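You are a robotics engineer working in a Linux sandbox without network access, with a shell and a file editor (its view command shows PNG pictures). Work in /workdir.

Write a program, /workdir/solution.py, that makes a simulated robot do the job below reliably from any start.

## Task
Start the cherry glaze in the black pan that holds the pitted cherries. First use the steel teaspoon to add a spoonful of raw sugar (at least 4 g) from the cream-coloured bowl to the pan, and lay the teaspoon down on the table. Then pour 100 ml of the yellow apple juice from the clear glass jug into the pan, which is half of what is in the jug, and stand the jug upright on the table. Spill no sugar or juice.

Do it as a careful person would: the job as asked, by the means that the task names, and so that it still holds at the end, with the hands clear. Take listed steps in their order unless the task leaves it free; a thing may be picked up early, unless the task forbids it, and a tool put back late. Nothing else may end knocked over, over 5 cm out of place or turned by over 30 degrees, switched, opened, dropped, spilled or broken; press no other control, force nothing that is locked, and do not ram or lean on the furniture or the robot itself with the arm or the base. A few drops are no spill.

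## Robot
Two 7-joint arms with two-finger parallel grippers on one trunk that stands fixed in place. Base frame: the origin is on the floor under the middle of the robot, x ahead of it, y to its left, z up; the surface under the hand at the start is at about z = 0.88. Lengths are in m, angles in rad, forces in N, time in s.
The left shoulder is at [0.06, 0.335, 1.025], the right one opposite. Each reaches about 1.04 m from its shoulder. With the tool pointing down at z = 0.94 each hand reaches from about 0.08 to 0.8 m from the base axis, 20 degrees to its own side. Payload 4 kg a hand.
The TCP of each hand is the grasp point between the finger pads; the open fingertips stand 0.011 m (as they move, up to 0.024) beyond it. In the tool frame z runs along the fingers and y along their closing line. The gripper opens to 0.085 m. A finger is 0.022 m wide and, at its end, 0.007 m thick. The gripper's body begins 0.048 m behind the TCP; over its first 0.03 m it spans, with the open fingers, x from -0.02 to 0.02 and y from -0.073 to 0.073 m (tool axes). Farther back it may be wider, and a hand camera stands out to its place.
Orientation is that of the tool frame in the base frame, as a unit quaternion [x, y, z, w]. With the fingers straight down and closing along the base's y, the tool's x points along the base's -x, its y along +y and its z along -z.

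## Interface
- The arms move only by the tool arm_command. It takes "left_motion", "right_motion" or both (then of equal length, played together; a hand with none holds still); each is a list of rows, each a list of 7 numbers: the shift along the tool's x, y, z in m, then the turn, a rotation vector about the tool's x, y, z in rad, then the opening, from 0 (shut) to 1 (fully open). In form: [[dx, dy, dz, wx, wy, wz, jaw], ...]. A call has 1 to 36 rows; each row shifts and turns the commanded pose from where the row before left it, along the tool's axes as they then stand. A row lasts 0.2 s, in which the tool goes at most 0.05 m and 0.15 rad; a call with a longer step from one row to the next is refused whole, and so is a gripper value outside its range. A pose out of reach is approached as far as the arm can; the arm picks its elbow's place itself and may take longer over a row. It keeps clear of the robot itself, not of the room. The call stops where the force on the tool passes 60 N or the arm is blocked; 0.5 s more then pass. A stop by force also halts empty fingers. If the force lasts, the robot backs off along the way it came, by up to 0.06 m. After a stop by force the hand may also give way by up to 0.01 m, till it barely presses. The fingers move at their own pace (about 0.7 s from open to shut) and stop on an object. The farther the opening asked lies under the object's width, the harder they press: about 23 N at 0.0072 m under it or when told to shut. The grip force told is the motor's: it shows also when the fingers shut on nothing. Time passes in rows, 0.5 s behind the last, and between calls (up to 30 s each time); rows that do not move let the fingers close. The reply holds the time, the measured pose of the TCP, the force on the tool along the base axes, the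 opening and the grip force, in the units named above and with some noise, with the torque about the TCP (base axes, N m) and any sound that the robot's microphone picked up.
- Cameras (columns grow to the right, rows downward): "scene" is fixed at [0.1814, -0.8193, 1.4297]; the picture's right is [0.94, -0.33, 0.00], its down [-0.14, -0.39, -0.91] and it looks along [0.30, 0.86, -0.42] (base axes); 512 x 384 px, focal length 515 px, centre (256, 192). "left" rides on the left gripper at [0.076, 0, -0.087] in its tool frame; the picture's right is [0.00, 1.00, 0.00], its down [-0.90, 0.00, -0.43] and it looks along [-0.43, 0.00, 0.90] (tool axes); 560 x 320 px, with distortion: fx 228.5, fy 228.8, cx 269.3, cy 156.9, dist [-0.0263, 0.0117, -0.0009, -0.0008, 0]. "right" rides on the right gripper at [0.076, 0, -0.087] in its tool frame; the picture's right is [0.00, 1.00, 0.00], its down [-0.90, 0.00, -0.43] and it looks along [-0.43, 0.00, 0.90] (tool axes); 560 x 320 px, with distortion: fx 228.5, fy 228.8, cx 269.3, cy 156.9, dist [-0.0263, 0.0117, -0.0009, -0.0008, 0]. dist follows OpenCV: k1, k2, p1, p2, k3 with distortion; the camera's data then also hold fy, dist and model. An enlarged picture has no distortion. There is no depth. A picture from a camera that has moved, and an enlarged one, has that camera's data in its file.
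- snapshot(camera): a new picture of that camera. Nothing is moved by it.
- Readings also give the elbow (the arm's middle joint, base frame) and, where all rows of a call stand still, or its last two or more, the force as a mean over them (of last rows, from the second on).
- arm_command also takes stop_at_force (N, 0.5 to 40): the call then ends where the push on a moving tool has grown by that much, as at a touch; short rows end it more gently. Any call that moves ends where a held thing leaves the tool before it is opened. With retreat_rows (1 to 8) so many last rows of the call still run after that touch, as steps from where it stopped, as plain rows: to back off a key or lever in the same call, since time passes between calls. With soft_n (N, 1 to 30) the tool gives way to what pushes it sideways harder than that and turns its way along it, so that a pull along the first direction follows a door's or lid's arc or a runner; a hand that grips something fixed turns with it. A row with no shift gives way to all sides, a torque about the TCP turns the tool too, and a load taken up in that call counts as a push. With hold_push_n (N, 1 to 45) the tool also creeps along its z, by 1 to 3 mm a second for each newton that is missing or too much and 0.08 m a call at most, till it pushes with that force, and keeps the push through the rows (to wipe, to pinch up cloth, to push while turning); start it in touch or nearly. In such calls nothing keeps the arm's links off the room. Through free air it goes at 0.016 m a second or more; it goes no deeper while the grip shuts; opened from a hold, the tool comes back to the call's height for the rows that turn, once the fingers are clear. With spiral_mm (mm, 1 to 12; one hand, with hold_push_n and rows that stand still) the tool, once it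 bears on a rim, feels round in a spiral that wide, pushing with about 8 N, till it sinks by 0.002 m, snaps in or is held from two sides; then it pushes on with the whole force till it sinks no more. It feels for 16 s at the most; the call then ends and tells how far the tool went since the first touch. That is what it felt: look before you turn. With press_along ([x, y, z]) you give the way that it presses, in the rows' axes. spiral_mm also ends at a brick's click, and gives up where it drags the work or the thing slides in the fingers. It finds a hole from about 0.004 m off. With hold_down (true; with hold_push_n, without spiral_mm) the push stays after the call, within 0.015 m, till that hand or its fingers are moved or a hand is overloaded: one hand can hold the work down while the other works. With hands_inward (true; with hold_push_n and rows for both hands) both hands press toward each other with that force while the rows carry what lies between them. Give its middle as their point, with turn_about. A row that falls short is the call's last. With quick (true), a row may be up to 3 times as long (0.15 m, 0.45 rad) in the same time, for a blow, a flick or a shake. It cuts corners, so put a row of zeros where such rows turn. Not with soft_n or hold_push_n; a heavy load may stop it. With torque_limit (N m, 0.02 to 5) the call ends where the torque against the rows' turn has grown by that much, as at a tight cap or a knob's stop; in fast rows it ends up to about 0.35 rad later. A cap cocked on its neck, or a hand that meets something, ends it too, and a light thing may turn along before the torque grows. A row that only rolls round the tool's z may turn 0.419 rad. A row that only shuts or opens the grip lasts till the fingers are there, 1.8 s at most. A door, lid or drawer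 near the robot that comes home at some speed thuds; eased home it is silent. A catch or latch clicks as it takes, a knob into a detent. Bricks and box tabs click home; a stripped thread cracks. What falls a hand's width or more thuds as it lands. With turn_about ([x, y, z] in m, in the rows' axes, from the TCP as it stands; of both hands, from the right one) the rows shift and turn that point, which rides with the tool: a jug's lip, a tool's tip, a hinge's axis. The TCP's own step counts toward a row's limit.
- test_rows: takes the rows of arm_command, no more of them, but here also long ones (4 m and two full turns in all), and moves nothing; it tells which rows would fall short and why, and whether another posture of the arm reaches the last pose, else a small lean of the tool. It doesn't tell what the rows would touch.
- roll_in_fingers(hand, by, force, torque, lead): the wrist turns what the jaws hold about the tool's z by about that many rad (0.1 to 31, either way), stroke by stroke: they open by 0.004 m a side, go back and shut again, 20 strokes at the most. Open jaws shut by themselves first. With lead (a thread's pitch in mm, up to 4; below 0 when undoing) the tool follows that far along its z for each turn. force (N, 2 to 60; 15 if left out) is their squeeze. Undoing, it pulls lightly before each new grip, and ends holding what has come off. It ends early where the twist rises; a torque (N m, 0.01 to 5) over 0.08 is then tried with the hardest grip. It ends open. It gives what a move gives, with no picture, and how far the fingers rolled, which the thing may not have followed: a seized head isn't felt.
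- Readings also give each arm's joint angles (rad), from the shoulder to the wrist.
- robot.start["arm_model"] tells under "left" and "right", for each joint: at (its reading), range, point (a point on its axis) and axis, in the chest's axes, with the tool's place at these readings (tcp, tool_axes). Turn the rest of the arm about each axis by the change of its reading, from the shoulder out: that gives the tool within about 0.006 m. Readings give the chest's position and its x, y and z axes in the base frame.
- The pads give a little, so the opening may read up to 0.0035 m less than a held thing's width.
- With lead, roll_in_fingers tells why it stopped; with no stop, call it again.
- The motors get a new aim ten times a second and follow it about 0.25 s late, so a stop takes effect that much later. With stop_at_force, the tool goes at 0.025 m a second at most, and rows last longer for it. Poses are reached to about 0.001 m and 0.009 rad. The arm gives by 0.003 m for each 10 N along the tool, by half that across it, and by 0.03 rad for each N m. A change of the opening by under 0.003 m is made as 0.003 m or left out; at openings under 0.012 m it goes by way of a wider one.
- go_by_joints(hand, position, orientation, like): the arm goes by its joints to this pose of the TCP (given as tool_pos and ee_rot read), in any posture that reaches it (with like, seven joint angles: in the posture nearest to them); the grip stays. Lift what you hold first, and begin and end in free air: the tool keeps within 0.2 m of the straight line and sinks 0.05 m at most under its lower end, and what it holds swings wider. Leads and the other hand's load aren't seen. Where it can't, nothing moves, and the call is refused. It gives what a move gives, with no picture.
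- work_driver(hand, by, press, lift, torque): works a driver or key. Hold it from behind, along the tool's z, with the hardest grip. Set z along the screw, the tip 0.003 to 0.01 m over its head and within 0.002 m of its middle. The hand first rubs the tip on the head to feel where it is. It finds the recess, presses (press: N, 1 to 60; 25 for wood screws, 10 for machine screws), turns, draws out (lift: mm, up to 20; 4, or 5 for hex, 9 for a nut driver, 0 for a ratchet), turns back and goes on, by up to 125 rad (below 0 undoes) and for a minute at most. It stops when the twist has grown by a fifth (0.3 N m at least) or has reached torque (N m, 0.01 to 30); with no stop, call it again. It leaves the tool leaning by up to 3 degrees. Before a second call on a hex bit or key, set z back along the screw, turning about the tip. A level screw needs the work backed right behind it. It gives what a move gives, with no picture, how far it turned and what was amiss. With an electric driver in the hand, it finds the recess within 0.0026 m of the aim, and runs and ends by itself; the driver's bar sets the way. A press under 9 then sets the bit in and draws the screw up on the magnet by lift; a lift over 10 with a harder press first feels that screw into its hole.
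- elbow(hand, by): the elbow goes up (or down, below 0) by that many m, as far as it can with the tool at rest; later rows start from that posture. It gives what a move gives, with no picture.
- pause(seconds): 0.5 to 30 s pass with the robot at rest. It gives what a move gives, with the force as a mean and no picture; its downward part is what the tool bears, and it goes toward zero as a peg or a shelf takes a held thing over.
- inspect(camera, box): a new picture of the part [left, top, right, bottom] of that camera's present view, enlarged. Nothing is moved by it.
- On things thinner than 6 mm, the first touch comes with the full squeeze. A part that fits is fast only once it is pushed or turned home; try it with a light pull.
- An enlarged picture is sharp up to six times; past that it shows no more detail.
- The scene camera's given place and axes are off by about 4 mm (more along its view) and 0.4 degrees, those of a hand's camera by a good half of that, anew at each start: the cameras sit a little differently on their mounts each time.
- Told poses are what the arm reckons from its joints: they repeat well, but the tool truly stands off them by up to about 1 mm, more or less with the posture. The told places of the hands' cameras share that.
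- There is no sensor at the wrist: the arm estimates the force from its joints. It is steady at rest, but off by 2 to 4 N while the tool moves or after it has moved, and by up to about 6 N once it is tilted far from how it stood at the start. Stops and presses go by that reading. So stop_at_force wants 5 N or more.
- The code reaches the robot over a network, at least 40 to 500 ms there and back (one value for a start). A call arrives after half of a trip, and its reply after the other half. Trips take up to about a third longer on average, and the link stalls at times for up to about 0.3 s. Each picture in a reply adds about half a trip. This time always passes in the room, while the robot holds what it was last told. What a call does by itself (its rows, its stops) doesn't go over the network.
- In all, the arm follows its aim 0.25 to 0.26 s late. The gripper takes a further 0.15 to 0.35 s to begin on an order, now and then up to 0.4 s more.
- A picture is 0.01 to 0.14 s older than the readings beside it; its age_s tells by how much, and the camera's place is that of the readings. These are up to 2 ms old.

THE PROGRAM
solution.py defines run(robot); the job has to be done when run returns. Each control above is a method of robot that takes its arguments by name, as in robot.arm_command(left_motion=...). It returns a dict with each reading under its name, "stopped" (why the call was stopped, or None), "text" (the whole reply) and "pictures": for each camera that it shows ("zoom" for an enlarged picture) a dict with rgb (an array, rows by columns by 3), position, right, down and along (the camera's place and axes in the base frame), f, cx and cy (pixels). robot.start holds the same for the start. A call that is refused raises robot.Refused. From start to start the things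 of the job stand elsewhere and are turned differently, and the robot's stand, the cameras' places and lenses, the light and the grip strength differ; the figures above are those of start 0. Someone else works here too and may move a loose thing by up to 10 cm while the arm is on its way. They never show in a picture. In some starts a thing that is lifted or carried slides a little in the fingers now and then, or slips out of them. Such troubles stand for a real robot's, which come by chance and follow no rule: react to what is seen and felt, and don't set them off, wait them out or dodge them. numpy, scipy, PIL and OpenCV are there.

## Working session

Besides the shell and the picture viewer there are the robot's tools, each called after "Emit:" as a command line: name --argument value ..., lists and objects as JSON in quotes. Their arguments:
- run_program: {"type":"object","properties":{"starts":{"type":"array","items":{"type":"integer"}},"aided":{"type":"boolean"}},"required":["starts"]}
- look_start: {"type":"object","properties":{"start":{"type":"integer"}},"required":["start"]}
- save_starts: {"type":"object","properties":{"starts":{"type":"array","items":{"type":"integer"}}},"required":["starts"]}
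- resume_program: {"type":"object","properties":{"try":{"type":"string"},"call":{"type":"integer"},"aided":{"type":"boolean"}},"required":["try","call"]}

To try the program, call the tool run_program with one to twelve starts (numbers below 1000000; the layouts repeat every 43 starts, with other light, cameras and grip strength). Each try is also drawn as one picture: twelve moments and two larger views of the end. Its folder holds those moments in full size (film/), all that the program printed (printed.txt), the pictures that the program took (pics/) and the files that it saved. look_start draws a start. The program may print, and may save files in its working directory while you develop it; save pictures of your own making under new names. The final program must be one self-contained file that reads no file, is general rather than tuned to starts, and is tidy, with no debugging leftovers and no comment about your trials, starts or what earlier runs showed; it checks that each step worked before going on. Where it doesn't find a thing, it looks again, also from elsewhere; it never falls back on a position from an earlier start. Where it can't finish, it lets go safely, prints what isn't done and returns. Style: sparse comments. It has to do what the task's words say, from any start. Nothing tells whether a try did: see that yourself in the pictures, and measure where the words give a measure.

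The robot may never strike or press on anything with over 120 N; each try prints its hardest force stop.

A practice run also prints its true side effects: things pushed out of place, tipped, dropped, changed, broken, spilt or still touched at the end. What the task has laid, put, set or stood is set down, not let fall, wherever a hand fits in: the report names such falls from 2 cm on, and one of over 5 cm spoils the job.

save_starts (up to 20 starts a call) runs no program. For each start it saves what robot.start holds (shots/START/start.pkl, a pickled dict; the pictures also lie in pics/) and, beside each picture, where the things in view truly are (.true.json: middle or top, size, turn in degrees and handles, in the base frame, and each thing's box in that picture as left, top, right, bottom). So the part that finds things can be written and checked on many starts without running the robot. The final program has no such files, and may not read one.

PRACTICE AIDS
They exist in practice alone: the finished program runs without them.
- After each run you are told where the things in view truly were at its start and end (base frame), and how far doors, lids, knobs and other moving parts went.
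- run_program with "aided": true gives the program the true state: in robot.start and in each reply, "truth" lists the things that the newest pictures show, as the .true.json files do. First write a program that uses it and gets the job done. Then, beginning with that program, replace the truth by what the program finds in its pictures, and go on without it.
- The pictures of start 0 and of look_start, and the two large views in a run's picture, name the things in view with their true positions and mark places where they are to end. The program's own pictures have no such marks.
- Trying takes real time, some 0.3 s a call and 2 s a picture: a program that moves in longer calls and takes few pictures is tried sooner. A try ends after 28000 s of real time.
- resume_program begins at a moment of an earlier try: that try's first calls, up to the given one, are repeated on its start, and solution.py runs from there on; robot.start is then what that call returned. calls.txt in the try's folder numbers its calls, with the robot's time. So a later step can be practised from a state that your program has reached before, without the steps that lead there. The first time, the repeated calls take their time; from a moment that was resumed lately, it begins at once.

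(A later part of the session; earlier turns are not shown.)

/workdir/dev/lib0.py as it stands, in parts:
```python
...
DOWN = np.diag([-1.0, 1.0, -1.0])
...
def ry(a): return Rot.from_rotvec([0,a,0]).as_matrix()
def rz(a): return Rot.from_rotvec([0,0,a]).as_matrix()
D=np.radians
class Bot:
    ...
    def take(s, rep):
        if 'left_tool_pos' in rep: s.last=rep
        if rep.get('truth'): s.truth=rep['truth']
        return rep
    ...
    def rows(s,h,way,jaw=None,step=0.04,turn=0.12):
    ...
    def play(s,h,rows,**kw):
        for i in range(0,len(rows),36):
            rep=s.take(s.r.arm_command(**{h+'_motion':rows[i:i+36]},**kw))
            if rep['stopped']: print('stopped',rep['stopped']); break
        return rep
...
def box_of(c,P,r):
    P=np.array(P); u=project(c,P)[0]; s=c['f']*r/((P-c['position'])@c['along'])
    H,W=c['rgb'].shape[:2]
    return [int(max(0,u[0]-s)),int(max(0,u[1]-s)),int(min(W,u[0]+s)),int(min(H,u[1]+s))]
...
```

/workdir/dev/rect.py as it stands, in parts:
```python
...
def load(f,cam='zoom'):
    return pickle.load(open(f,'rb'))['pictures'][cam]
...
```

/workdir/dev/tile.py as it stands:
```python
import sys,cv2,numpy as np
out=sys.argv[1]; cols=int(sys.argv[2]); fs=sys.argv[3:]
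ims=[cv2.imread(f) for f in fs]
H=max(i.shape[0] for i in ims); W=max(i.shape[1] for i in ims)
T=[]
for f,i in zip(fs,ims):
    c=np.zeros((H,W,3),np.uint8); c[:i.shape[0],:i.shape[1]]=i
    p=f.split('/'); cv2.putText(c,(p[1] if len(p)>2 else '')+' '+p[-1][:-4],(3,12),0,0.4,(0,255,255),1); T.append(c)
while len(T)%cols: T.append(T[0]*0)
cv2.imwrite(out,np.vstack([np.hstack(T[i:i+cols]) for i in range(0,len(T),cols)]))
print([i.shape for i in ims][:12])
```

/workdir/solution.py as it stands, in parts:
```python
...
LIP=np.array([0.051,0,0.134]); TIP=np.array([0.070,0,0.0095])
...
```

Emit:
run_program --starts '[7,2]' --aided true

```text
start 7: the program ran to its end; ended at 166 s after 122 calls; force stops 0; side effects: spilled 77 ml or g; something was spilt; picture: runs/013_start7/film.png
truly, at the start (base frame, m): teaspoon middle [0.39, 0.356, 0.887], turned 55.0 degrees; cream sugar bowl middle [0.61, 0.2, 0.905], turned -90.0 degrees; black pan middle [0.53, -0.095, 0.933], turned -90.0 degrees; wooden table top [0.65, 0.05, 0.88], turned -90.0 degrees; glass juice jug middle [0.63, -0.263, 0.948], turned -90.0 degrees; pitted cherry middle [0.505, 0.064, 0.895], turned 32.0 degrees; pitted cherry middle [0.487, 0.043, 0.895], turned -30.0 degrees; pitted cherry middle [0.531, 0.071, 0.895], turned -51.0 degrees; pitted cherry middle [0.519, 0.048, 0.895], turned -103.0 degrees; pitted cherry middle [0.477, 0.021, 0.895], turned -2.0 degrees; pitted cherry middle [0.505, 0.022, 0.895], turned -78.0 degrees; pitted cherry middle [0.563, 0.063, 0.895], turned -143.0 degrees; pitted cherry middle [0.544, 0.046, 0.895], turned 180.0 degrees; pitted cherry middle [0.536, 0.019, 0.896], turned -159.0 degrees; pitted cherry middle [0.583, 0.048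, 0.895], turned 102.0 degrees; pitted cherry middle [0.568, 0.024, 0.895], turned 127.0 degrees
truly, at the end (base frame, m): teaspoon middle [0.389, 0.357, 0.887], turned 54.0 degrees; cream sugar bowl middle [0.609, 0.197, 0.905], turned -91.0 degrees; black pan middle [0.53, -0.095, 0.933], turned -90.0 degrees; wooden table top [0.65, 0.05, 0.88], turned -90.0 degrees; glass juice jug middle [0.63, -0.263, 0.948], turned -90.0 degrees; lime middle [0.8, -0.345, 0.924], turned -87.0 degrees; lime middle [0.814, -0.421, 0.925], turned -90.0 degrees; lime middle [0.833, -0.292, 0.925], turned -92.0 degrees; green apple middle [0.861, -0.365, 0.935], turned -90.0 degrees; lime middle [0.914, -0.387, 0.961], turned -75.0 degrees; green apple middle [0.896, -0.442, 0.934], turned -90.0 degrees; green apple middle [0.909, -0.298, 0.936], turned -90.0 degrees; lime middle [0.935, -0.355, 0.924], turned -91.0 degrees; red cherry middle [0.705, 0.343, 0.896], turned 160.0 degrees; red cherry middle [0.711, 0.317, 0.896], turned -149.0 degrees; beef short rib middle [0.606, -0.667, 0.907], turned 10.0 degrees
stopped stopped in row 14 (left hand): the force on the tool changed by as much as was asked; the commanded pose now lies on the row's line, as far along as the tool got
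touch [ 0.     -0.0001  0.0002]
grip 0.008 20.9 [0.3, -1.1, -1.2]
l_grip t 22.1 seen spoon off [0. 0. 0.] tilt 0 0 open 0.008
l_held t 23.9 seen spoon off [-0.4  0.2  0.5] tilt 1 0 open 0.008
l_bowl_hi t 29.8 seen spoon off [-0.7  0.8 -0.3] tilt 2 0 open 0.008
l_bowl_mid t 31.9 seen spoon off [ 0.   0.6 -0.1] tilt 35 35 open 0.008
l_bowl_lo t 33.3 seen spoon off [0.1 0.4 0.5] tilt 55 55 open 0.008
l_full t 41.3 seen spoon off [-0.3  0.3  0.4] tilt 3 0 open 0.008
l_pan t 46.3 seen spoon off [-0.7  0.4  0.4] tilt 2 0 open 0.008
l_dump t 52.0 seen spoon off [-0.8  0.4  0.1] tilt 72 72 open 0.008
l_empty t 55.4 seen spoon off [-0.8  0.9  0.5] tilt 3 0 open 0.008
l_back t 61.3 seen spoon off [-0.2 -0.4  0.3] tilt 3 0 open 0.008
stopped stopped in row 12 (left hand): the force on the tool changed by as much as was asked; the commanded pose now lies on the row's line, as far along as the tool got
lay touch [ 0.      0.0005 -0.0001]
closed 0.0115 21.3
gripped t 86.2 jug off [-0.  -0.1 -1. ] tilt 0 0.1 yaw -90.0 0.0115
lev0 t 91.0 jug off [-1.1  1.1 -1.5] tilt 0 0.2 yaw -75.0 0.0115
t35_0 t 96.6 jug off [ 0.   0.3 -1.6] tilt 35 34.6 yaw -65.0 0.0115
pour0 t 110.2 jug off [ 0.3 -0.2 -1.9] tilt 77 76.5 yaw -66.0 0.0115
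lev1 t 119.6 jug off [-0.3  0.2 -1.6] tilt 0 0.2 yaw -75.0 0.0115
t35_1 t 125.9 jug off [ 0.1 -0.1 -1.3] tilt 35 34.6 yaw -65.0 0.0115
pour1 t 140.9 jug off [ 0.4 -0.2 -1.9] tilt 80 80.0 yaw -65.0 0.0115
lev2 t 150.6 jug off [ 0.3 -0.1 -1.2] tilt 0 0.2 yaw -75.0 0.0115
stopped stopped in row 12 (right hand): the force on the tool changed by as much as was asked; the commanded pose now lies on the row's line, as far along as the tool got
set [ 0.0007 -0.0001  0.0009]

start 2: the program crashed; ended at 66 s after 49 calls; force stops 0; side effects: none; picture: runs/013_start2/film.png
truly, at the start (base frame, m): teaspoon middle [0.46, 0.339, 0.887], turned -127.0 degrees; cream sugar bowl middle [0.61, 0.2, 0.905], turned -90.0 degrees; black pan middle [0.53, -0.095, 0.933], turned -90.0 degrees; wooden table top [0.65, 0.05, 0.88], turned -90.0 degrees; glass juice jug middle [0.63, -0.263, 0.948], turned -90.0 degrees; pitted cherry middle [0.477, 0.021, 0.895], turned -2.0 degrees; pitted cherry middle [0.505, 0.022, 0.895], turned -78.0 degrees; pitted cherry middle [0.487, 0.043, 0.895], turned -30.0 degrees; pitted cherry middle [0.536, 0.019, 0.896], turned -159.0 degrees; pitted cherry middle [0.519, 0.048, 0.895], turned -103.0 degrees; pitted cherry middle [0.505, 0.064, 0.895], turned 32.0 degrees; pitted cherry middle [0.544, 0.046, 0.895], turned 180.0 degrees; pitted cherry middle [0.577, 0.003, 0.895], turned 81.0 degrees; pitted cherry middle [0.531, 0.071, 0.895], turned -51.0 degrees; pitted cherry middle [0.568, 0.024, 0.895], turned 127.0 degrees; pitted cherry middle [0.563, 0.063, 0.895], turned -143.0 degrees
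truly, at the end (base frame, m): teaspoon middle [0.459, 0.341, 0.887], turned -127.0 degrees; cream sugar bowl middle [0.609, 0.197, 0.905], turned -91.0 degrees; black pan middle [0.53, -0.095, 0.933], turned -90.0 degrees; wooden table top [0.65, 0.05, 0.88], turned -90.0 degrees; glass juice jug middle [0.63, -0.263, 0.948], turned -90.0 degrees; red cherry middle [0.705, 0.343, 0.896], turned 160.0 degrees; red cherry middle [0.711, 0.317, 0.896], turned -149.0 degrees; red cherry middle [0.723, 0.363, 0.896], turned 110.0 degrees; red cherry middle [0.735, 0.334, 0.896], turned -100.0 degrees; red cherry middle [0.734, 0.304, 0.896], turned -90.0 degrees; white cherry bowl middle [0.735, 0.335, 0.901], turned -90.0 degrees; red cherry middle [0.749, 0.36, 0.896], turned 55.0 degrees; steel stone dish middle [0.705, 0.49, 0.895], turned -90.0 degrees; red cherry middle [0.758, 0.316, 0.896], turned -41.0 degrees; red cherry middle [0.768, 0.343, 0.896], turned 11.0 degrees; pitted cherry middle [0.568, 0.024, 0.895], turned 127.0 degrees
stopped stopped in row 12 (left hand): the force on the tool changed by as much as was asked; the commanded pose now lies on the row's line, as far along as the tool got
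touch [-0.0002 -0.0003  0.0007]
grip 0.0081 28.9 [-1.2, 1.0, 2.2]
l_grip t 18.2 seen spoon off [-0.2 -1.4  0. ] tilt 1 0 open 0.0081
l_held t 20.0 seen spoon off [-0.6 -1.5 -0.6] tilt 1 0 open 0.0081
l_bowl_hi t 22.5 seen spoon off [-0.8 -1.  -0.3] tilt 1 0 open 0.0081
l_bowl_mid t 24.4 seen spoon off [-1.2 -1.6  0.4] tilt 35 35 open 0.0081
l_bowl_lo t 25.6 seen spoon off [-0.1 -1.6  0.4] tilt 55 55 open 0.0081
l_full t 33.5 seen spoon off [-0.1 -1.4 -0.6] tilt 1 0 open 0.0081
l_pan t 38.5 seen spoon off [-1.2 -1.3 -0.5] tilt 1 0 open 0.0081
l_dump t 43.9 seen spoon off [-0.  -1.6  0.3] tilt 72 72 open 0.0081
l_empty t 47.2 seen spoon off [-0.7 -1.3 -0.6] tilt 1 0 open 0.0081
l_back t 50.1 seen spoon off [-0.6 -1.2 -0.2] tilt 2 1 open 0.0081
stopped stopped in row 13 (left hand): the force on the tool changed by as much as was asked; the commanded pose now lies on the row's line, as far along as the tool got
lay touch [0.0005 0.0011 0.0002]
left go [0.53   0.3138 1.2045] err [-0.0295  0.0259 -0.107 ] [   1.2675   -0.6343 -119.4732] F [-0.4, 0.9, -0.4] open 0.0851 t 65.5 [0.347, 0.689, 0.565, 0.883, -0.028, 2.047, 0.682] ['left hand out of reach, approached as far as the arm can: row 1 (row 1: joint 6 at its end (1 is at the shoulder); short by 0.005 m and 0.105 rad)', "left joints allow a turn about the tool's z of: [2.443, -3.665]"]
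Traceback (most recent call last):
  File "solution.py", line 135, in run
    swing(h,view_pose(P+[0,-0.03,0.05],Ro,0.55),Ro); look('l_watch',h,P+[0,0,0.04],0.16)
                                                     ~~~~^^^^^^^^^^^^^^^^^^^^^^^^^^^^^^^
  File "solution.py", line 72, in look
    if target is not None: d['zoom']=robot.inspect(camera=cam,box=box_of(d['cam'],target,r))['pictures']['zoom']
                                     ~~~~~~~~~~~~~^^^^^^^^^^^^^^^^^^^^^^^^^^^^^^^^^^^^^^^^^^
Refused: 21744 is not a number from 0 to 560
```

View /workdir/runs/013_start7/film.png

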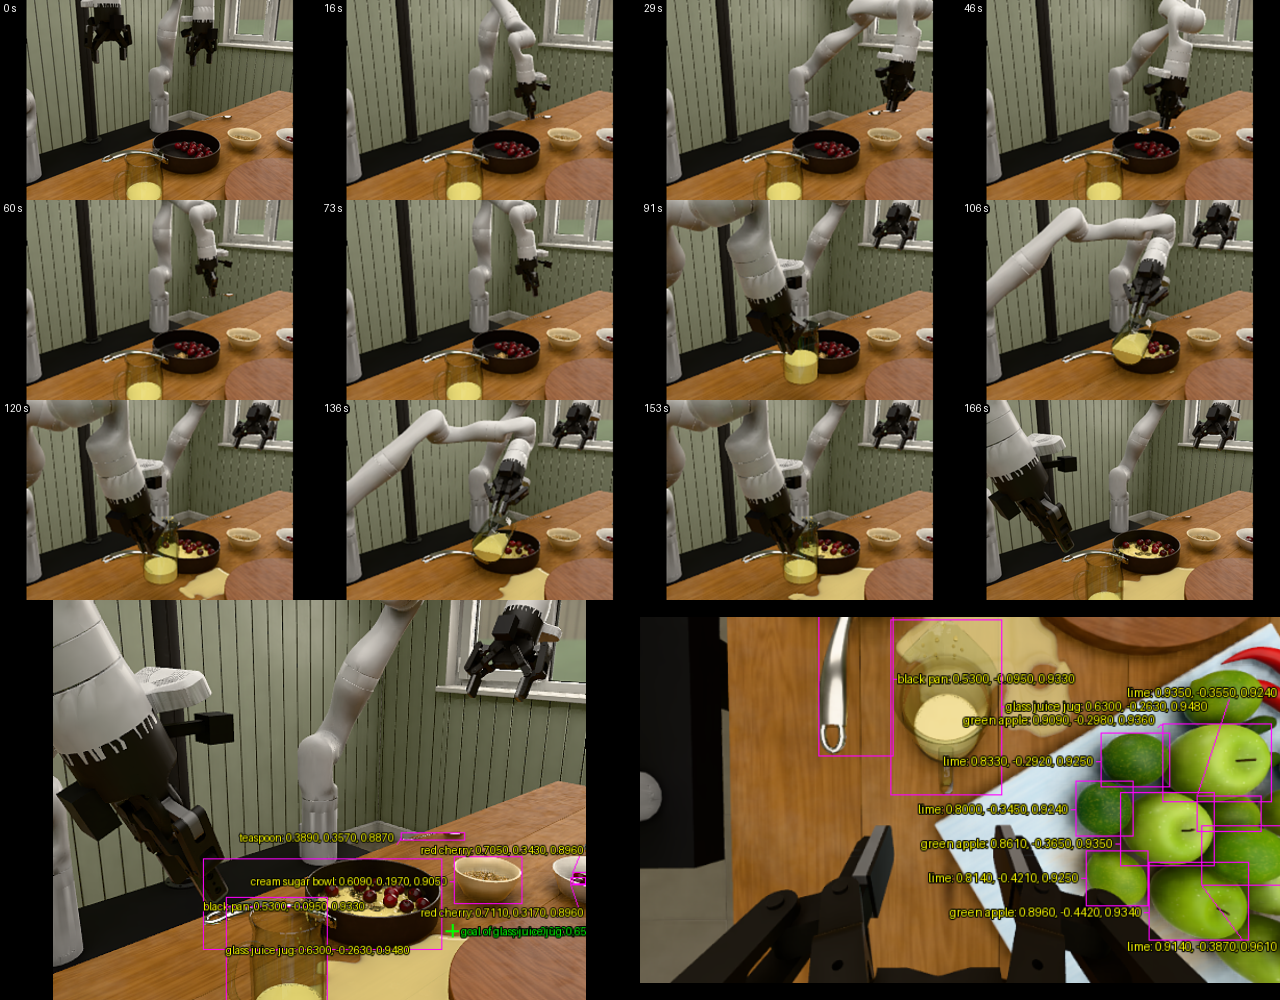

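```bash
cd /workdir && cat > dev/show.py <<'EOF'
import sys,pickle,cv2,numpy as np
# show.py out cols run:name[:z] ...
out=sys.argv[1]; cols=int(sys.argv[2]); ims=[]
for a in sys.argv[3:]:
    f,*z=a.split(':'); d=pickle.load(open(f+'.pkl','rb')); im=d['zoom' if z else 'cam']['rgb'][:,:,::-1]
    c=np.zeros((320,560,3),np.uint8); c[:min(320,im.shape[0]),:im.shape[1]]=im[:320,:560]
    cv2.putText(c,f[5:],(4,14),0,0.5,(0,255,255),1); ims.append(c)
while len(ims)%cols: ims.append(ims[0]*0)
cv2.imwrite(out,np.vstack([np.hstack(ims[i:i+cols]) for i in range(0,len(ims),cols)]))
EOF
R=runs/013_start7; python3 dev/show.py v/a.png 3 $R/{l_survey,l_spoon_hi0,l_spoon_lo0,l_held,l_bowl_hi,l_bowl_mid,l_bowl_lo,l_full,l_pan,l_dump,l_empty,l_watch}; grep -v stopped $R/printed.txt | cut -c1-400 | grep " go "
```

```text
(no output)
```

View /workdir/v/a.png

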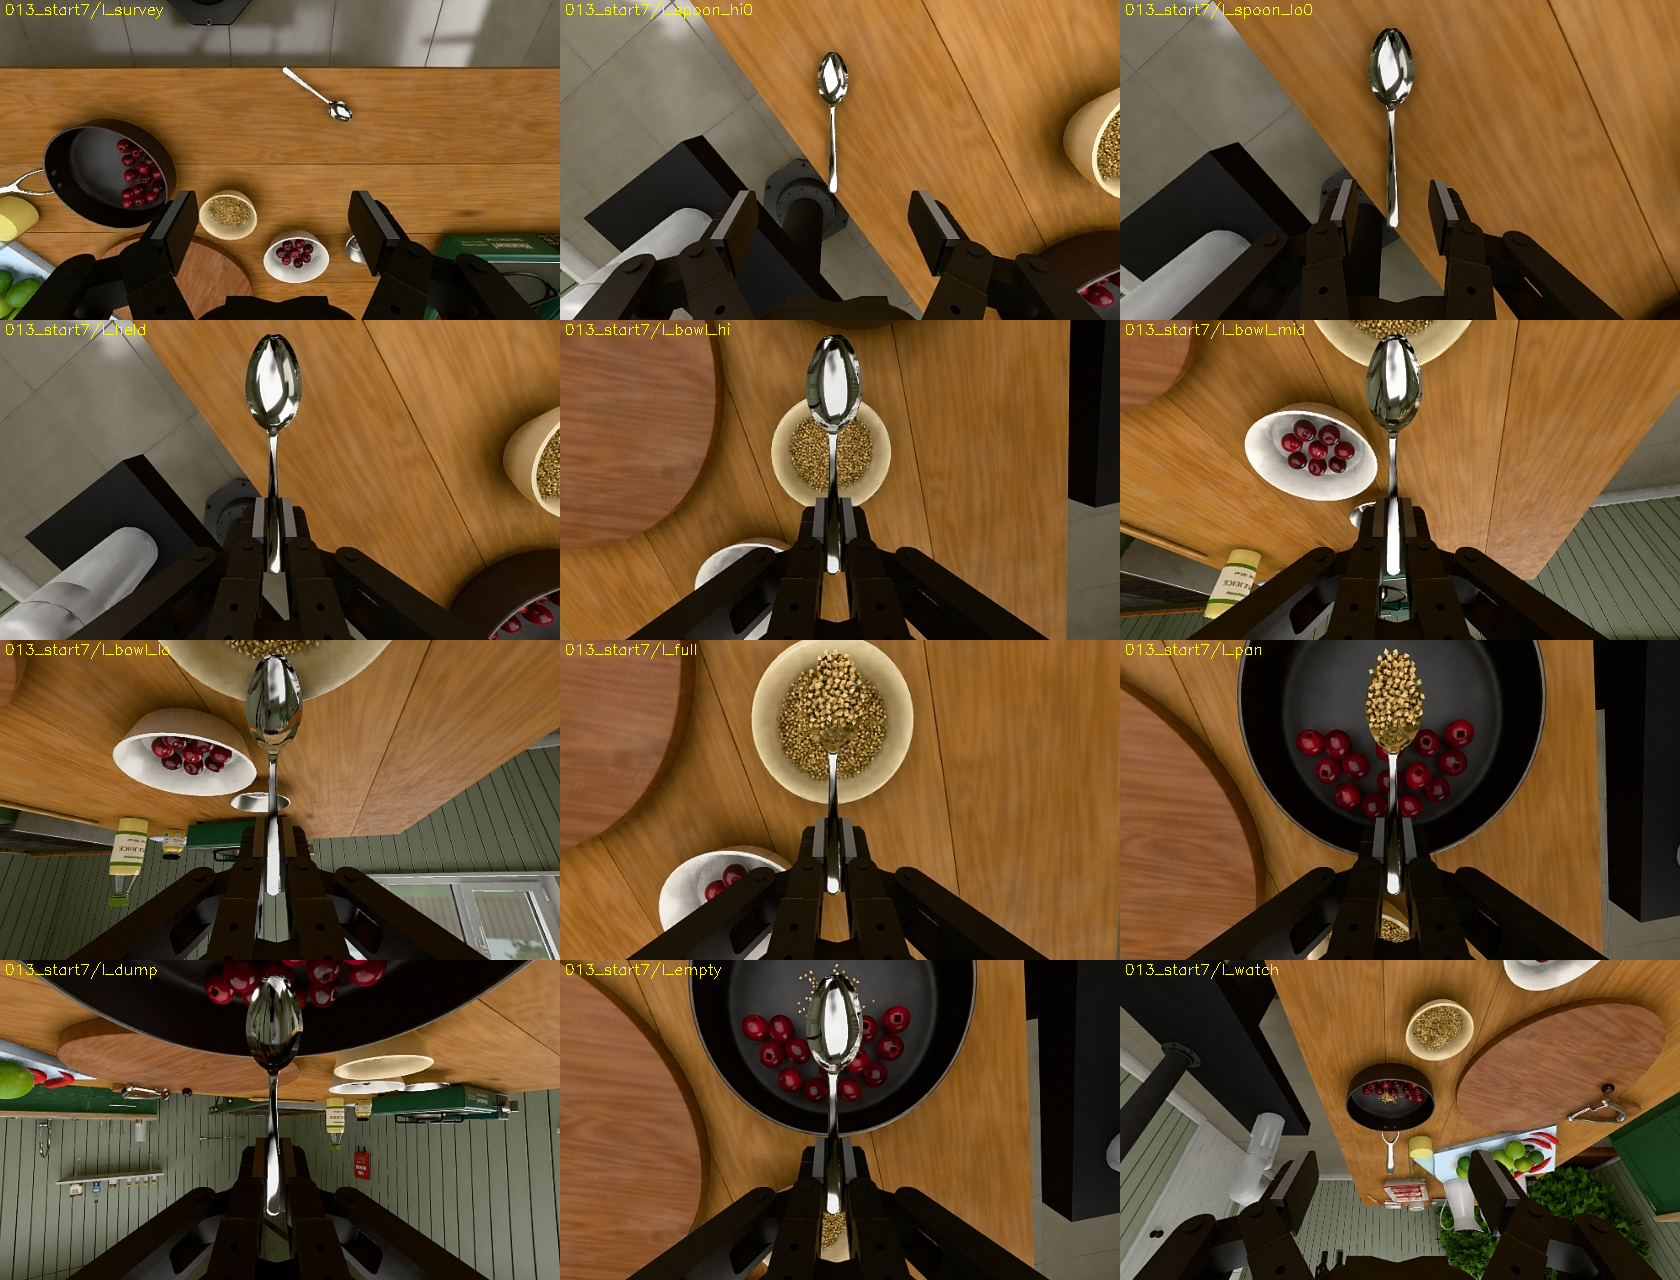

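```bash
cd /workdir && R=runs/013_start7; python3 dev/show.py v/a.png 3 $R/{l_lev0:z,l_pour0:z,l_lev1:z,l_pour1:z,l_lev2:z,l_end:z,r_t35_0,r_pour0,r_pour1}; ls $R/film; python3 dev/tile.py v/b.png 2 $R/film/*106* $R/film/*136*
```

```text
00_0s.png
01_16s.png
02_29s.png
03_46s.png
04_60s.png
05_73s.png
06_91s.png
07_106s.png
08_120s.png
09_136s.png
10_153s.png
11_166s.png
[(400, 640, 3), (400, 640, 3)]
```

View /workdir/v/a.png

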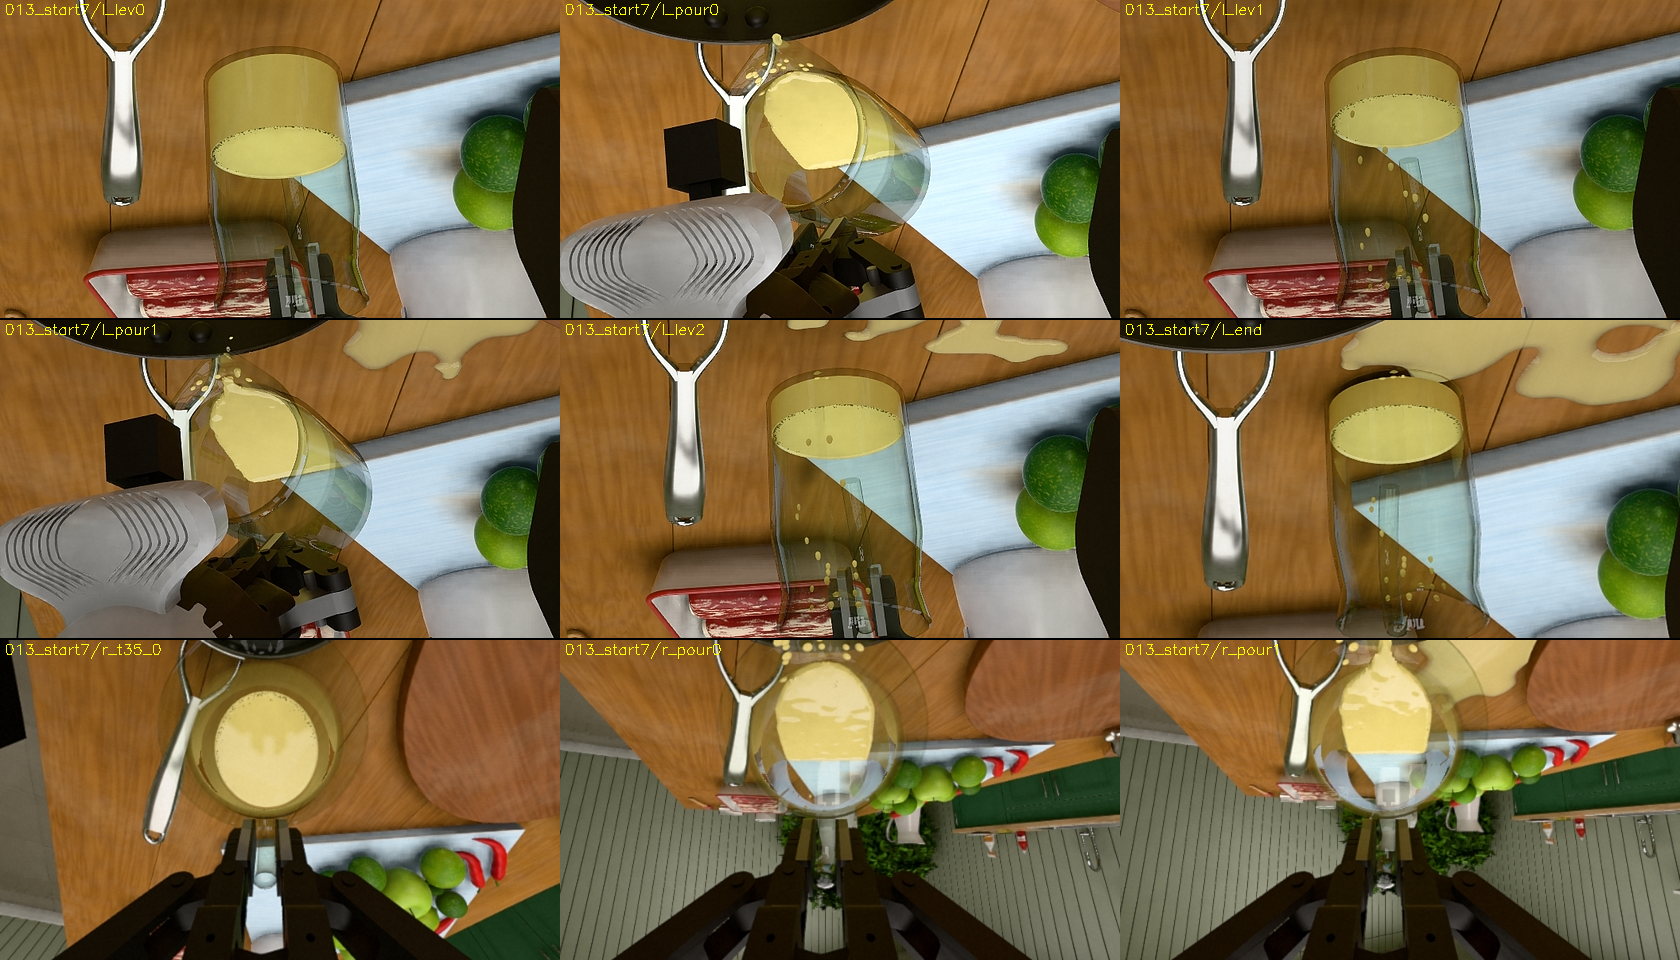

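View /workdir/v/b.png

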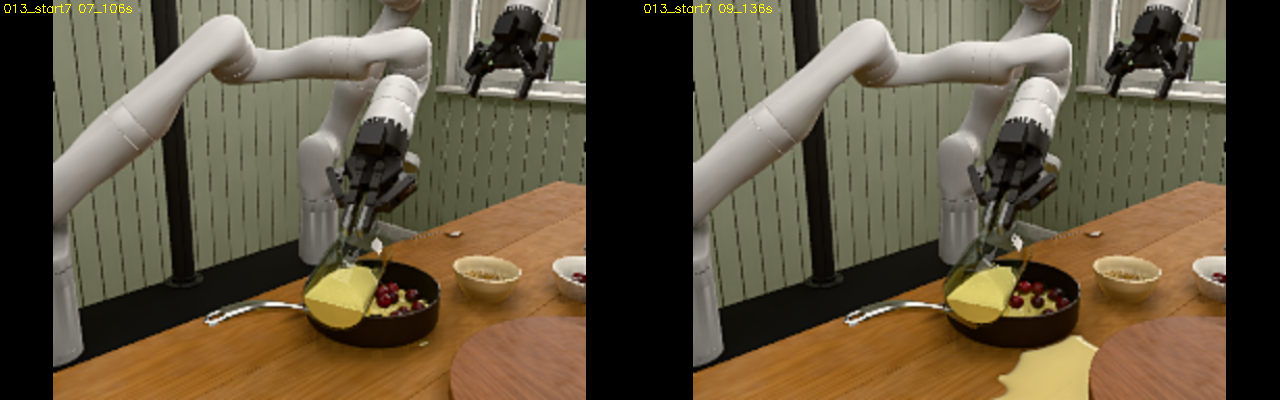

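```bash
cd /workdir && python3 - <<'EOF'
import cv2,numpy as np
ims=[cv2.resize(cv2.imread(f'runs/013_start7/film/{n}.png')[230:400,230:480],None,fx=3,fy=3,interpolation=cv2.INTER_CUBIC) for n in ('07_106s','08_120s','09_136s','11_166s')]
cv2.imwrite('v/c.png',np.vstack([np.hstack(ims[:2]),np.hstack(ims[2:])]))
EOF
```

```text
(no output)
```

View /workdir/v/c.png

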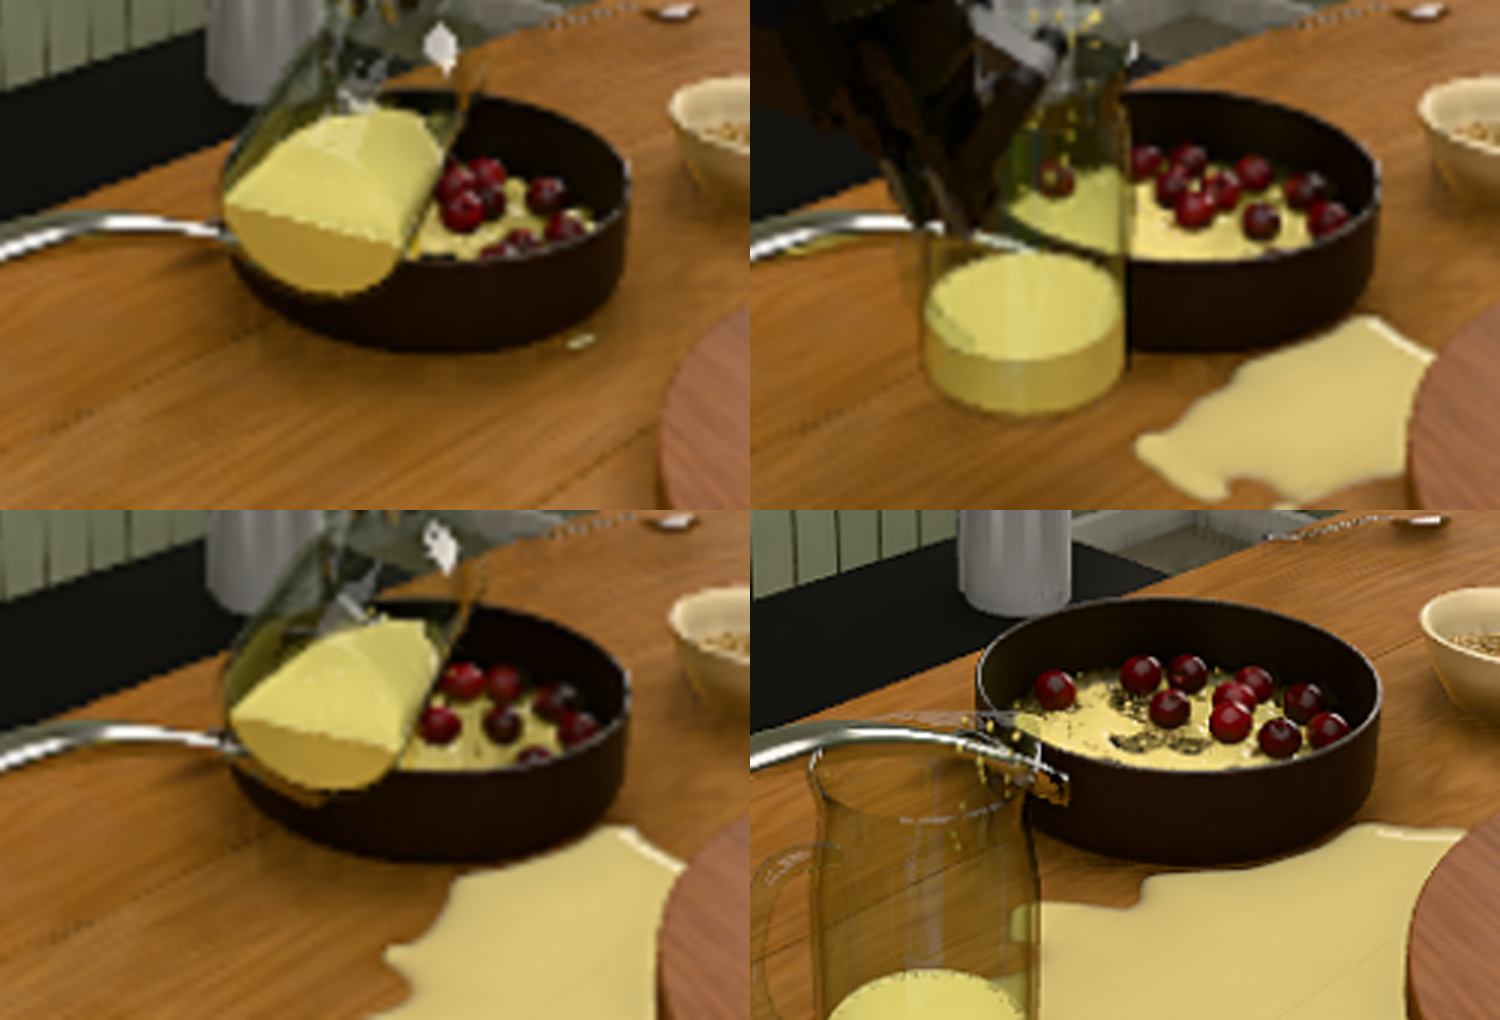

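```bash
cd /workdir && sed -n 70,105p runs/013_start7/calls.txt | cut -c1-150
```

```text
70 93.3 s inspect
71 96.6 s arm_command
72 96.7 s snapshot
73 96.9 s inspect
74 97.1 s snapshot
75 97.3 s inspect
76 100.3 s arm_command
77 105.8 s arm_command
78 109.4 s pause
79 110.2 s arm_command
80 110.3 s snapshot
81 110.5 s inspect
82 110.7 s snapshot
83 110.8 s inspect
84 113.2 s arm_command
85 114.8 s pause
86 119.6 s arm_command
87 121.8 s pause
88 121.9 s snapshot
89 122.1 s inspect
90 122.2 s snapshot
91 122.4 s inspect
92 125.9 s arm_command
93 126.0 s snapshot
94 126.2 s inspect
95 126.3 s snapshot
96 126.5 s inspect
97 129.6 s arm_command
98 136.4 s arm_command
99 140.1 s pause
100 140.9 s arm_command
101 141.0 s snapshot
102 141.2 s inspect
103 141.4 s snapshot
104 141.5 s inspect
105 144.0 s arm_command
```

```bash
cd /workdir && cat > dev/e9.py <<'EOF'
Z0=0.88; LIP=np.array([0.051,0,0.134])
def run(robot):
    b=Bot(robot); h='right'; b.jaw[h]=0; P=np.array([0.53,0.0,Z0])
    al=D(65); tip=(-0.0495,0.088)
    Rjt=np.array([[np.sin(al),0,np.cos(al)],[0,-1,0],[np.cos(al),0,-np.sin(al)]])
    pjt=np.array([tip[0],0,tip[1]])-Rjt[:,2]*0.024
    def tool(o,R): return o+R@pjt,R@Rjt
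    def bylip(l,psi,th):
        R=rz(D(psi))@ry(D(th)); return tool(np.array(l)-R@LIP,R)
    cams={c:robot.snapshot(camera=c)['pictures'][c] for c in ('scene','left')}
    def obs():
        for c in cams: robot.inspect(camera=c,box=box_of(cams[c],P+[0.02,0,0.03],0.14))
    psi=115; L=P+[0.02,-0.035,0]
    for th in (70,72,74,76,77):
        rep=b.play(h,b.rows(h,[bylip(L+[0,0,np.interp(th,[66,77],[0.098,0.088])],psi,th)],step=0.008,turn=0.008)); print(th,rep['time_s']); obs()
    for k in range(3):
        robot.pause(seconds=1.5); obs()
    b.play(h,b.rows(h,[bylip(L+[0,0,0.098],psi,66),bylip(L+[0,0,0.115],psi,55)],step=0.01,turn=0.06)); obs()
    for k in range(3):
        robot.pause(seconds=3); obs()
EOF
cat dev/lib0.py dev/e9.py > solution.py
```

```text
(no output)
```

Emit:
resume_program --try "013_start7" --call 76 --aided true

```text
start 7: the program ran to its end; ended at 133 s after 38 calls; force stops 0; side effects: juice jug tipped; spilled 54 ml or g; juice jug is still touched; something was spilt; picture: runs/014_start7/film.png
truly, at the start (base frame, m): teaspoon middle [0.39, 0.356, 0.887], turned 55.0 degrees; cream sugar bowl middle [0.61, 0.2, 0.905], turned -90.0 degrees; black pan middle [0.53, -0.095, 0.933], turned -90.0 degrees; wooden table top [0.65, 0.05, 0.88], turned -90.0 degrees; glass juice jug middle [0.63, -0.263, 0.948], turned -90.0 degrees; pitted cherry middle [0.505, 0.064, 0.895], turned 32.0 degrees; pitted cherry middle [0.487, 0.043, 0.895], turned -30.0 degrees; pitted cherry middle [0.531, 0.071, 0.895], turned -51.0 degrees; pitted cherry middle [0.519, 0.048, 0.895], turned -103.0 degrees; pitted cherry middle [0.477, 0.021, 0.895], turned -2.0 degrees; pitted cherry middle [0.505, 0.022, 0.895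], turned -78.0 degrees; pitted cherry middle [0.563, 0.063, 0.895], turned -143.0 degrees; pitted cherry middle [0.544, 0.046, 0.895], turned 180.0 degrees; pitted cherry middle [0.536, 0.019, 0.896], turned -159.0 degrees; pitted cherry middle [0.583, 0.048, 0.895], turned 102.0 degrees; pitted cherry middle [0.568, 0.024, 0.895], turned 127.0 degrees
truly, at the end (base frame, m): teaspoon middle [0.389, 0.357, 0.887], turned 54.0 degrees; cream sugar bowl middle [0.609, 0.197, 0.905], turned -91.0 degrees; black pan middle [0.53, -0.095, 0.933], turned -90.0 degrees; wooden table top [0.65, 0.05, 0.88], turned -90.0 degrees; glass juice jug middle [0.589, -0.119, 1.009], turned -65.0 degrees; pitted cherry middle [0.612, -0.027, 0.895], turned 76.0 degrees; pitted cherry middle [0.531, -0.018, 0.896], turned 99.0 degrees; pitted cherry middle [0.616, 0.0, 0.896], turned 15.0 degrees; pitted cherry middle [0.56, 0.009, 0.895], turned 40.0 degrees; pitted cherry middle [0.608, 0.022, 0.895], turned 87.0 degrees; pitted cherry middle [0.478, -0.014, 0.896], turned -84.0 degrees; pitted cherry middle [0.597, 0.044, 0.896], turned 127.0 degrees; pitted cherry middle [0.544, 0.048, 0.895], turned 42.0 degrees; pitted cherry middle [0.519, 0.04, 0.896], turned -84.0 degrees; pitted cherry middle [0.575, 0.069, 0.895], turned -2.0 degrees; pitted cherry middle [0.554, 0.081, 0.895], turned 70.0 degrees
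70 103.2
72 104.9
74 107.0
76 109.0
77 110.3
```

```bash
cd /workdir && ls runs/014_start7/pics/*zoom.png | awk 'NR%2==1' | xargs python3 dev/tile.py v/a.png 4; ls runs/014_start7/pics/*zoom.png | awk 'NR%2==0' | xargs python3 dev/tile.py v/b.png 4; python3 -c "
import cv2
for n in 'ab':
    i=cv2.imread(f'/workdir/v/{n}.png'); cv2.imwrite(f'/workdir/v/{n}.png',cv2.resize(i,None,fx=0.8,fy=0.8,interpolation=cv2.INTER_AREA))"
```

```text
[(384, 512, 3), (384, 512, 3), (384, 512, 3), (384, 512, 3), (384, 512, 3), (384, 512, 3), (384, 512, 3), (384, 512, 3), (384, 512, 3), (384, 512, 3), (384, 512, 3), (384, 512, 3)]
[(318, 560, 3), (318, 560, 3), (318, 560, 3), (318, 560, 3), (318, 560, 3), (318, 560, 3), (318, 560, 3), (318, 560, 3), (318, 560, 3), (318, 560, 3), (318, 560, 3), (318, 560, 3)]
```

View /workdir/v/a.png

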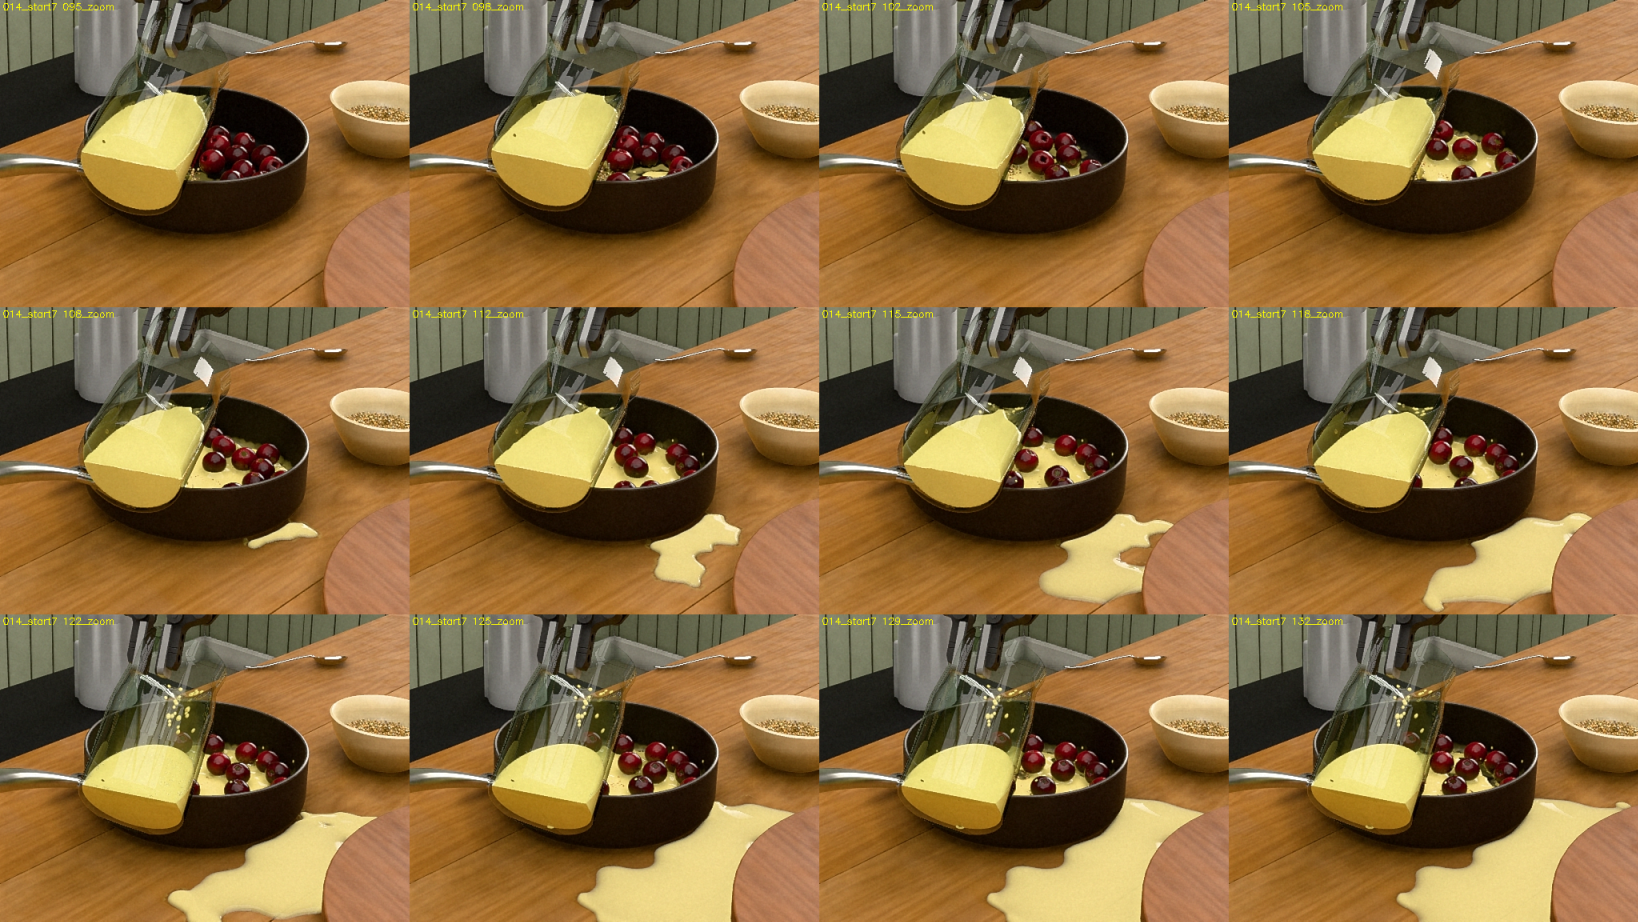

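```bash
cd /workdir && cat > dev/e9.py <<'EOF'
Z0=0.88; LIP=np.array([0.051,0,0.134])
def run(robot):
    b=Bot(robot); h='right'; b.jaw[h]=0; P=np.array([0.53,0.0,Z0])
    al=D(65); tip=(-0.0495,0.088)
    Rjt=np.array([[np.sin(al),0,np.cos(al)],[0,-1,0],[np.cos(al),0,-np.sin(al)]])
    pjt=np.array([tip[0],0,tip[1]])-Rjt[:,2]*0.024
    def tool(o,R): return o+R@pjt,R@Rjt
    def bylip(l,psi,th):
        R=rz(D(psi))@ry(D(th)); return tool(np.array(l)-R@LIP,R)
    cams={c:robot.snapshot(camera=c)['pictures'][c] for c in ('scene',)}
    def obs():
        rep=robot.inspect(camera='scene',box=box_of(cams['scene'],P+[0.02,0,0.03],0.14))
        C=np.array([t['centre'][:2] for t in rep.get('truth') or [] if t['name']=='pitted cherry']).reshape(-1,2)-P[:2]
        print(b.last['time_s'],sorted((int(np.degrees(np.arctan2(y,x))),int(1000*np.hypot(x,y))) for x,y in C))
    psi=PSI; L=P+OFF
    b.play(h,b.rows(h,[bylip(L+[0.01,-0.03,0.16],psi,40),bylip(L+[0,0,ZS[0]+0.022],psi,55),bylip(L+[0,0,ZS[0]],psi,66)],step=0.008,turn=0.05))
    for th in STEPS:
        rep=b.play(h,b.rows(h,[bylip(L+[0,0,np.interp(th,[66,78],ZS)],psi,th)],step=0.008,turn=RATE)); obs()
    b.take(robot.pause(seconds=3)); obs()
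    b.play(h,b.rows(h,[bylip(L+[0,0,ZS[0]],psi,66),bylip(L+[0,0,ZS[0]+0.022],psi,55)],step=0.01,turn=0.06)); obs()
    b.play(h,b.rows(h,[bylip(L+[0.01,-0.03,0.16],psi,35),tool(P+[0.10,-0.25,0.06],rz(D(95)))],step=0.01,turn=0.05)); obs()
    Ro=rz(D(45))@DOWN
    b.play('left',b.rows('left',[([0.48,0.25,1.18],rz(D(180))@DOWN),([0.48,0.2,1.18],rz(D(110))@DOWN),([0.53,0.14,1.12],rz(D(90))@DOWN)])) if 0 else None
    for k in range(2):
        b.take(robot.pause(seconds=6)); obs()
    robot.inspect(camera='left',box=box_of(robot.snapshot(camera='left')['pictures']['left'],P+[0,0,0.03],0.16))
EOF
(cat dev/lib0.py dev/e9.py; echo "PSI=115; OFF=[0.055,-0.01,0]; ZS=(0.098,0.088); STEPS=(72,74,76,77.5); RATE=0.008") > solution.py
```

```text
(no output)
```

Emit:
resume_program --try "013_start7" --call 75 --aided true

```text
start 7: the program ran to its end; ended at 137 s after 22 calls; force stops 0; side effects: spilled 23 ml or g; juice jug is still touched; something was spilt; picture: runs/015_start7/film.png
truly, at the start (base frame, m): teaspoon middle [0.39, 0.356, 0.887], turned 55.0 degrees; cream sugar bowl middle [0.61, 0.2, 0.905], turned -90.0 degrees; black pan middle [0.53, -0.095, 0.933], turned -90.0 degrees; wooden table top [0.65, 0.05, 0.88], turned -90.0 degrees; glass juice jug middle [0.63, -0.263, 0.948], turned -90.0 degrees; pitted cherry middle [0.505, 0.064, 0.895], turned 32.0 degrees; pitted cherry middle [0.487, 0.043, 0.895], turned -30.0 degrees; pitted cherry middle [0.531, 0.071, 0.895], turned -51.0 degrees; pitted cherry middle [0.519, 0.048, 0.895], turned -103.0 degrees; pitted cherry middle [0.477, 0.021, 0.895], turned -2.0 degrees; pitted cherry middle [0.505, 0.022, 0.895], turned -78.0 degrees; pitted cherry middle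 [0.563, 0.063, 0.895], turned -143.0 degrees; pitted cherry middle [0.544, 0.046, 0.895], turned 180.0 degrees; pitted cherry middle [0.536, 0.019, 0.896], turned -159.0 degrees; pitted cherry middle [0.583, 0.048, 0.895], turned 102.0 degrees; pitted cherry middle [0.568, 0.024, 0.895], turned 127.0 degrees
truly, at the end (base frame, m): teaspoon middle [0.389, 0.357, 0.887], turned 54.0 degrees; cream sugar bowl middle [0.609, 0.197, 0.905], turned -91.0 degrees; black pan middle [0.53, -0.095, 0.933], turned -90.0 degrees; wooden table top [0.65, 0.05, 0.88], turned -90.0 degrees; glass juice jug middle [0.631, -0.265, 1.006], turned -85.0 degrees; lime middle [0.8, -0.345, 0.924], turned -87.0 degrees; lime middle [0.833, -0.292, 0.925], turned -92.0 degrees; lime middle [0.814, -0.421, 0.925], turned -90.0 degrees; green apple middle [0.861, -0.365, 0.935], turned -90.0 degrees; pitted cherry middle [0.591, -0.061, 0.895], turned 53.0 degrees; green apple middle [0.909, -0.298, 0.936], turned -90.0 degrees; lime middle [0.914, -0.387, 0.961], turned -75.0 degrees; green apple middle [0.896, -0.442, 0.934], turned -90.0 degrees; lime middle [0.935, -0.355, 0.924], turned -91.0 degrees; lime middle [0.927, -0.228, 0.926], turned -93.0 degrees; pitted cherry middle [0.613, 0.0, 0.895], turned 74.0 degrees
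105.0 [(-35, 58), (-5, 71), (21, 73), (37, 49), (44, 75), (61, 69), (62, 23), (71, 47), (87, 70), (100, 49), (138, 33)]
107.0 [(-27, 68), (0, 82), (39, 85), (44, 58), (49, 9), (50, 36), (65, 80), (84, 54), (128, 46), (149, 25), (158, 56)]
108.8 [(-38, 54), (0, 82), (29, 65), (39, 85), (50, 63), (58, 39), (65, 80), (78, 56), (84, 10), (102, 55), (146, 31)]
110.4 [(-47, 76), (0, 82), (39, 85), (43, 64), (49, 39), (57, 16), (65, 80), (82, 82), (83, 55), (150, 61), (157, 34)]
114.2 [(-45, 86), (0, 82), (39, 61), (39, 85), (60, 26), (65, 80), (82, 82), (90, 47), (105, 65), (121, 79), (135, 43)]
116.6 [(-45, 86), (0, 82), (39, 85), (43, 57), (65, 80), (77, 59), (82, 82), (102, 37), (109, 61), (151, 47), (157, 80)]
122.6 [(-45, 86), (0, 82)]
129.4 [(-45, 86), (0, 82)]
136.2 [(-45, 86), (0, 82)]
```

```bash
cd /workdir && cat > dev/zz.sh <<'EOF'
#!/bin/bash
# zz.sh run cols scale
ls runs/$1/pics/*zoom.png | xargs python3 dev/tile.py v/a.png $2 >/dev/null
python3 -c "
import cv2
i=cv2.imread('/workdir/v/a.png'); cv2.imwrite('/workdir/v/a.png',cv2.resize(i,None,fx=$3,fy=$3,interpolation=cv2.INTER_AREA))"
EOF
chmod +x dev/zz.sh; dev/zz.sh 015_start7 4 0.75
```

```text
(no output)
```

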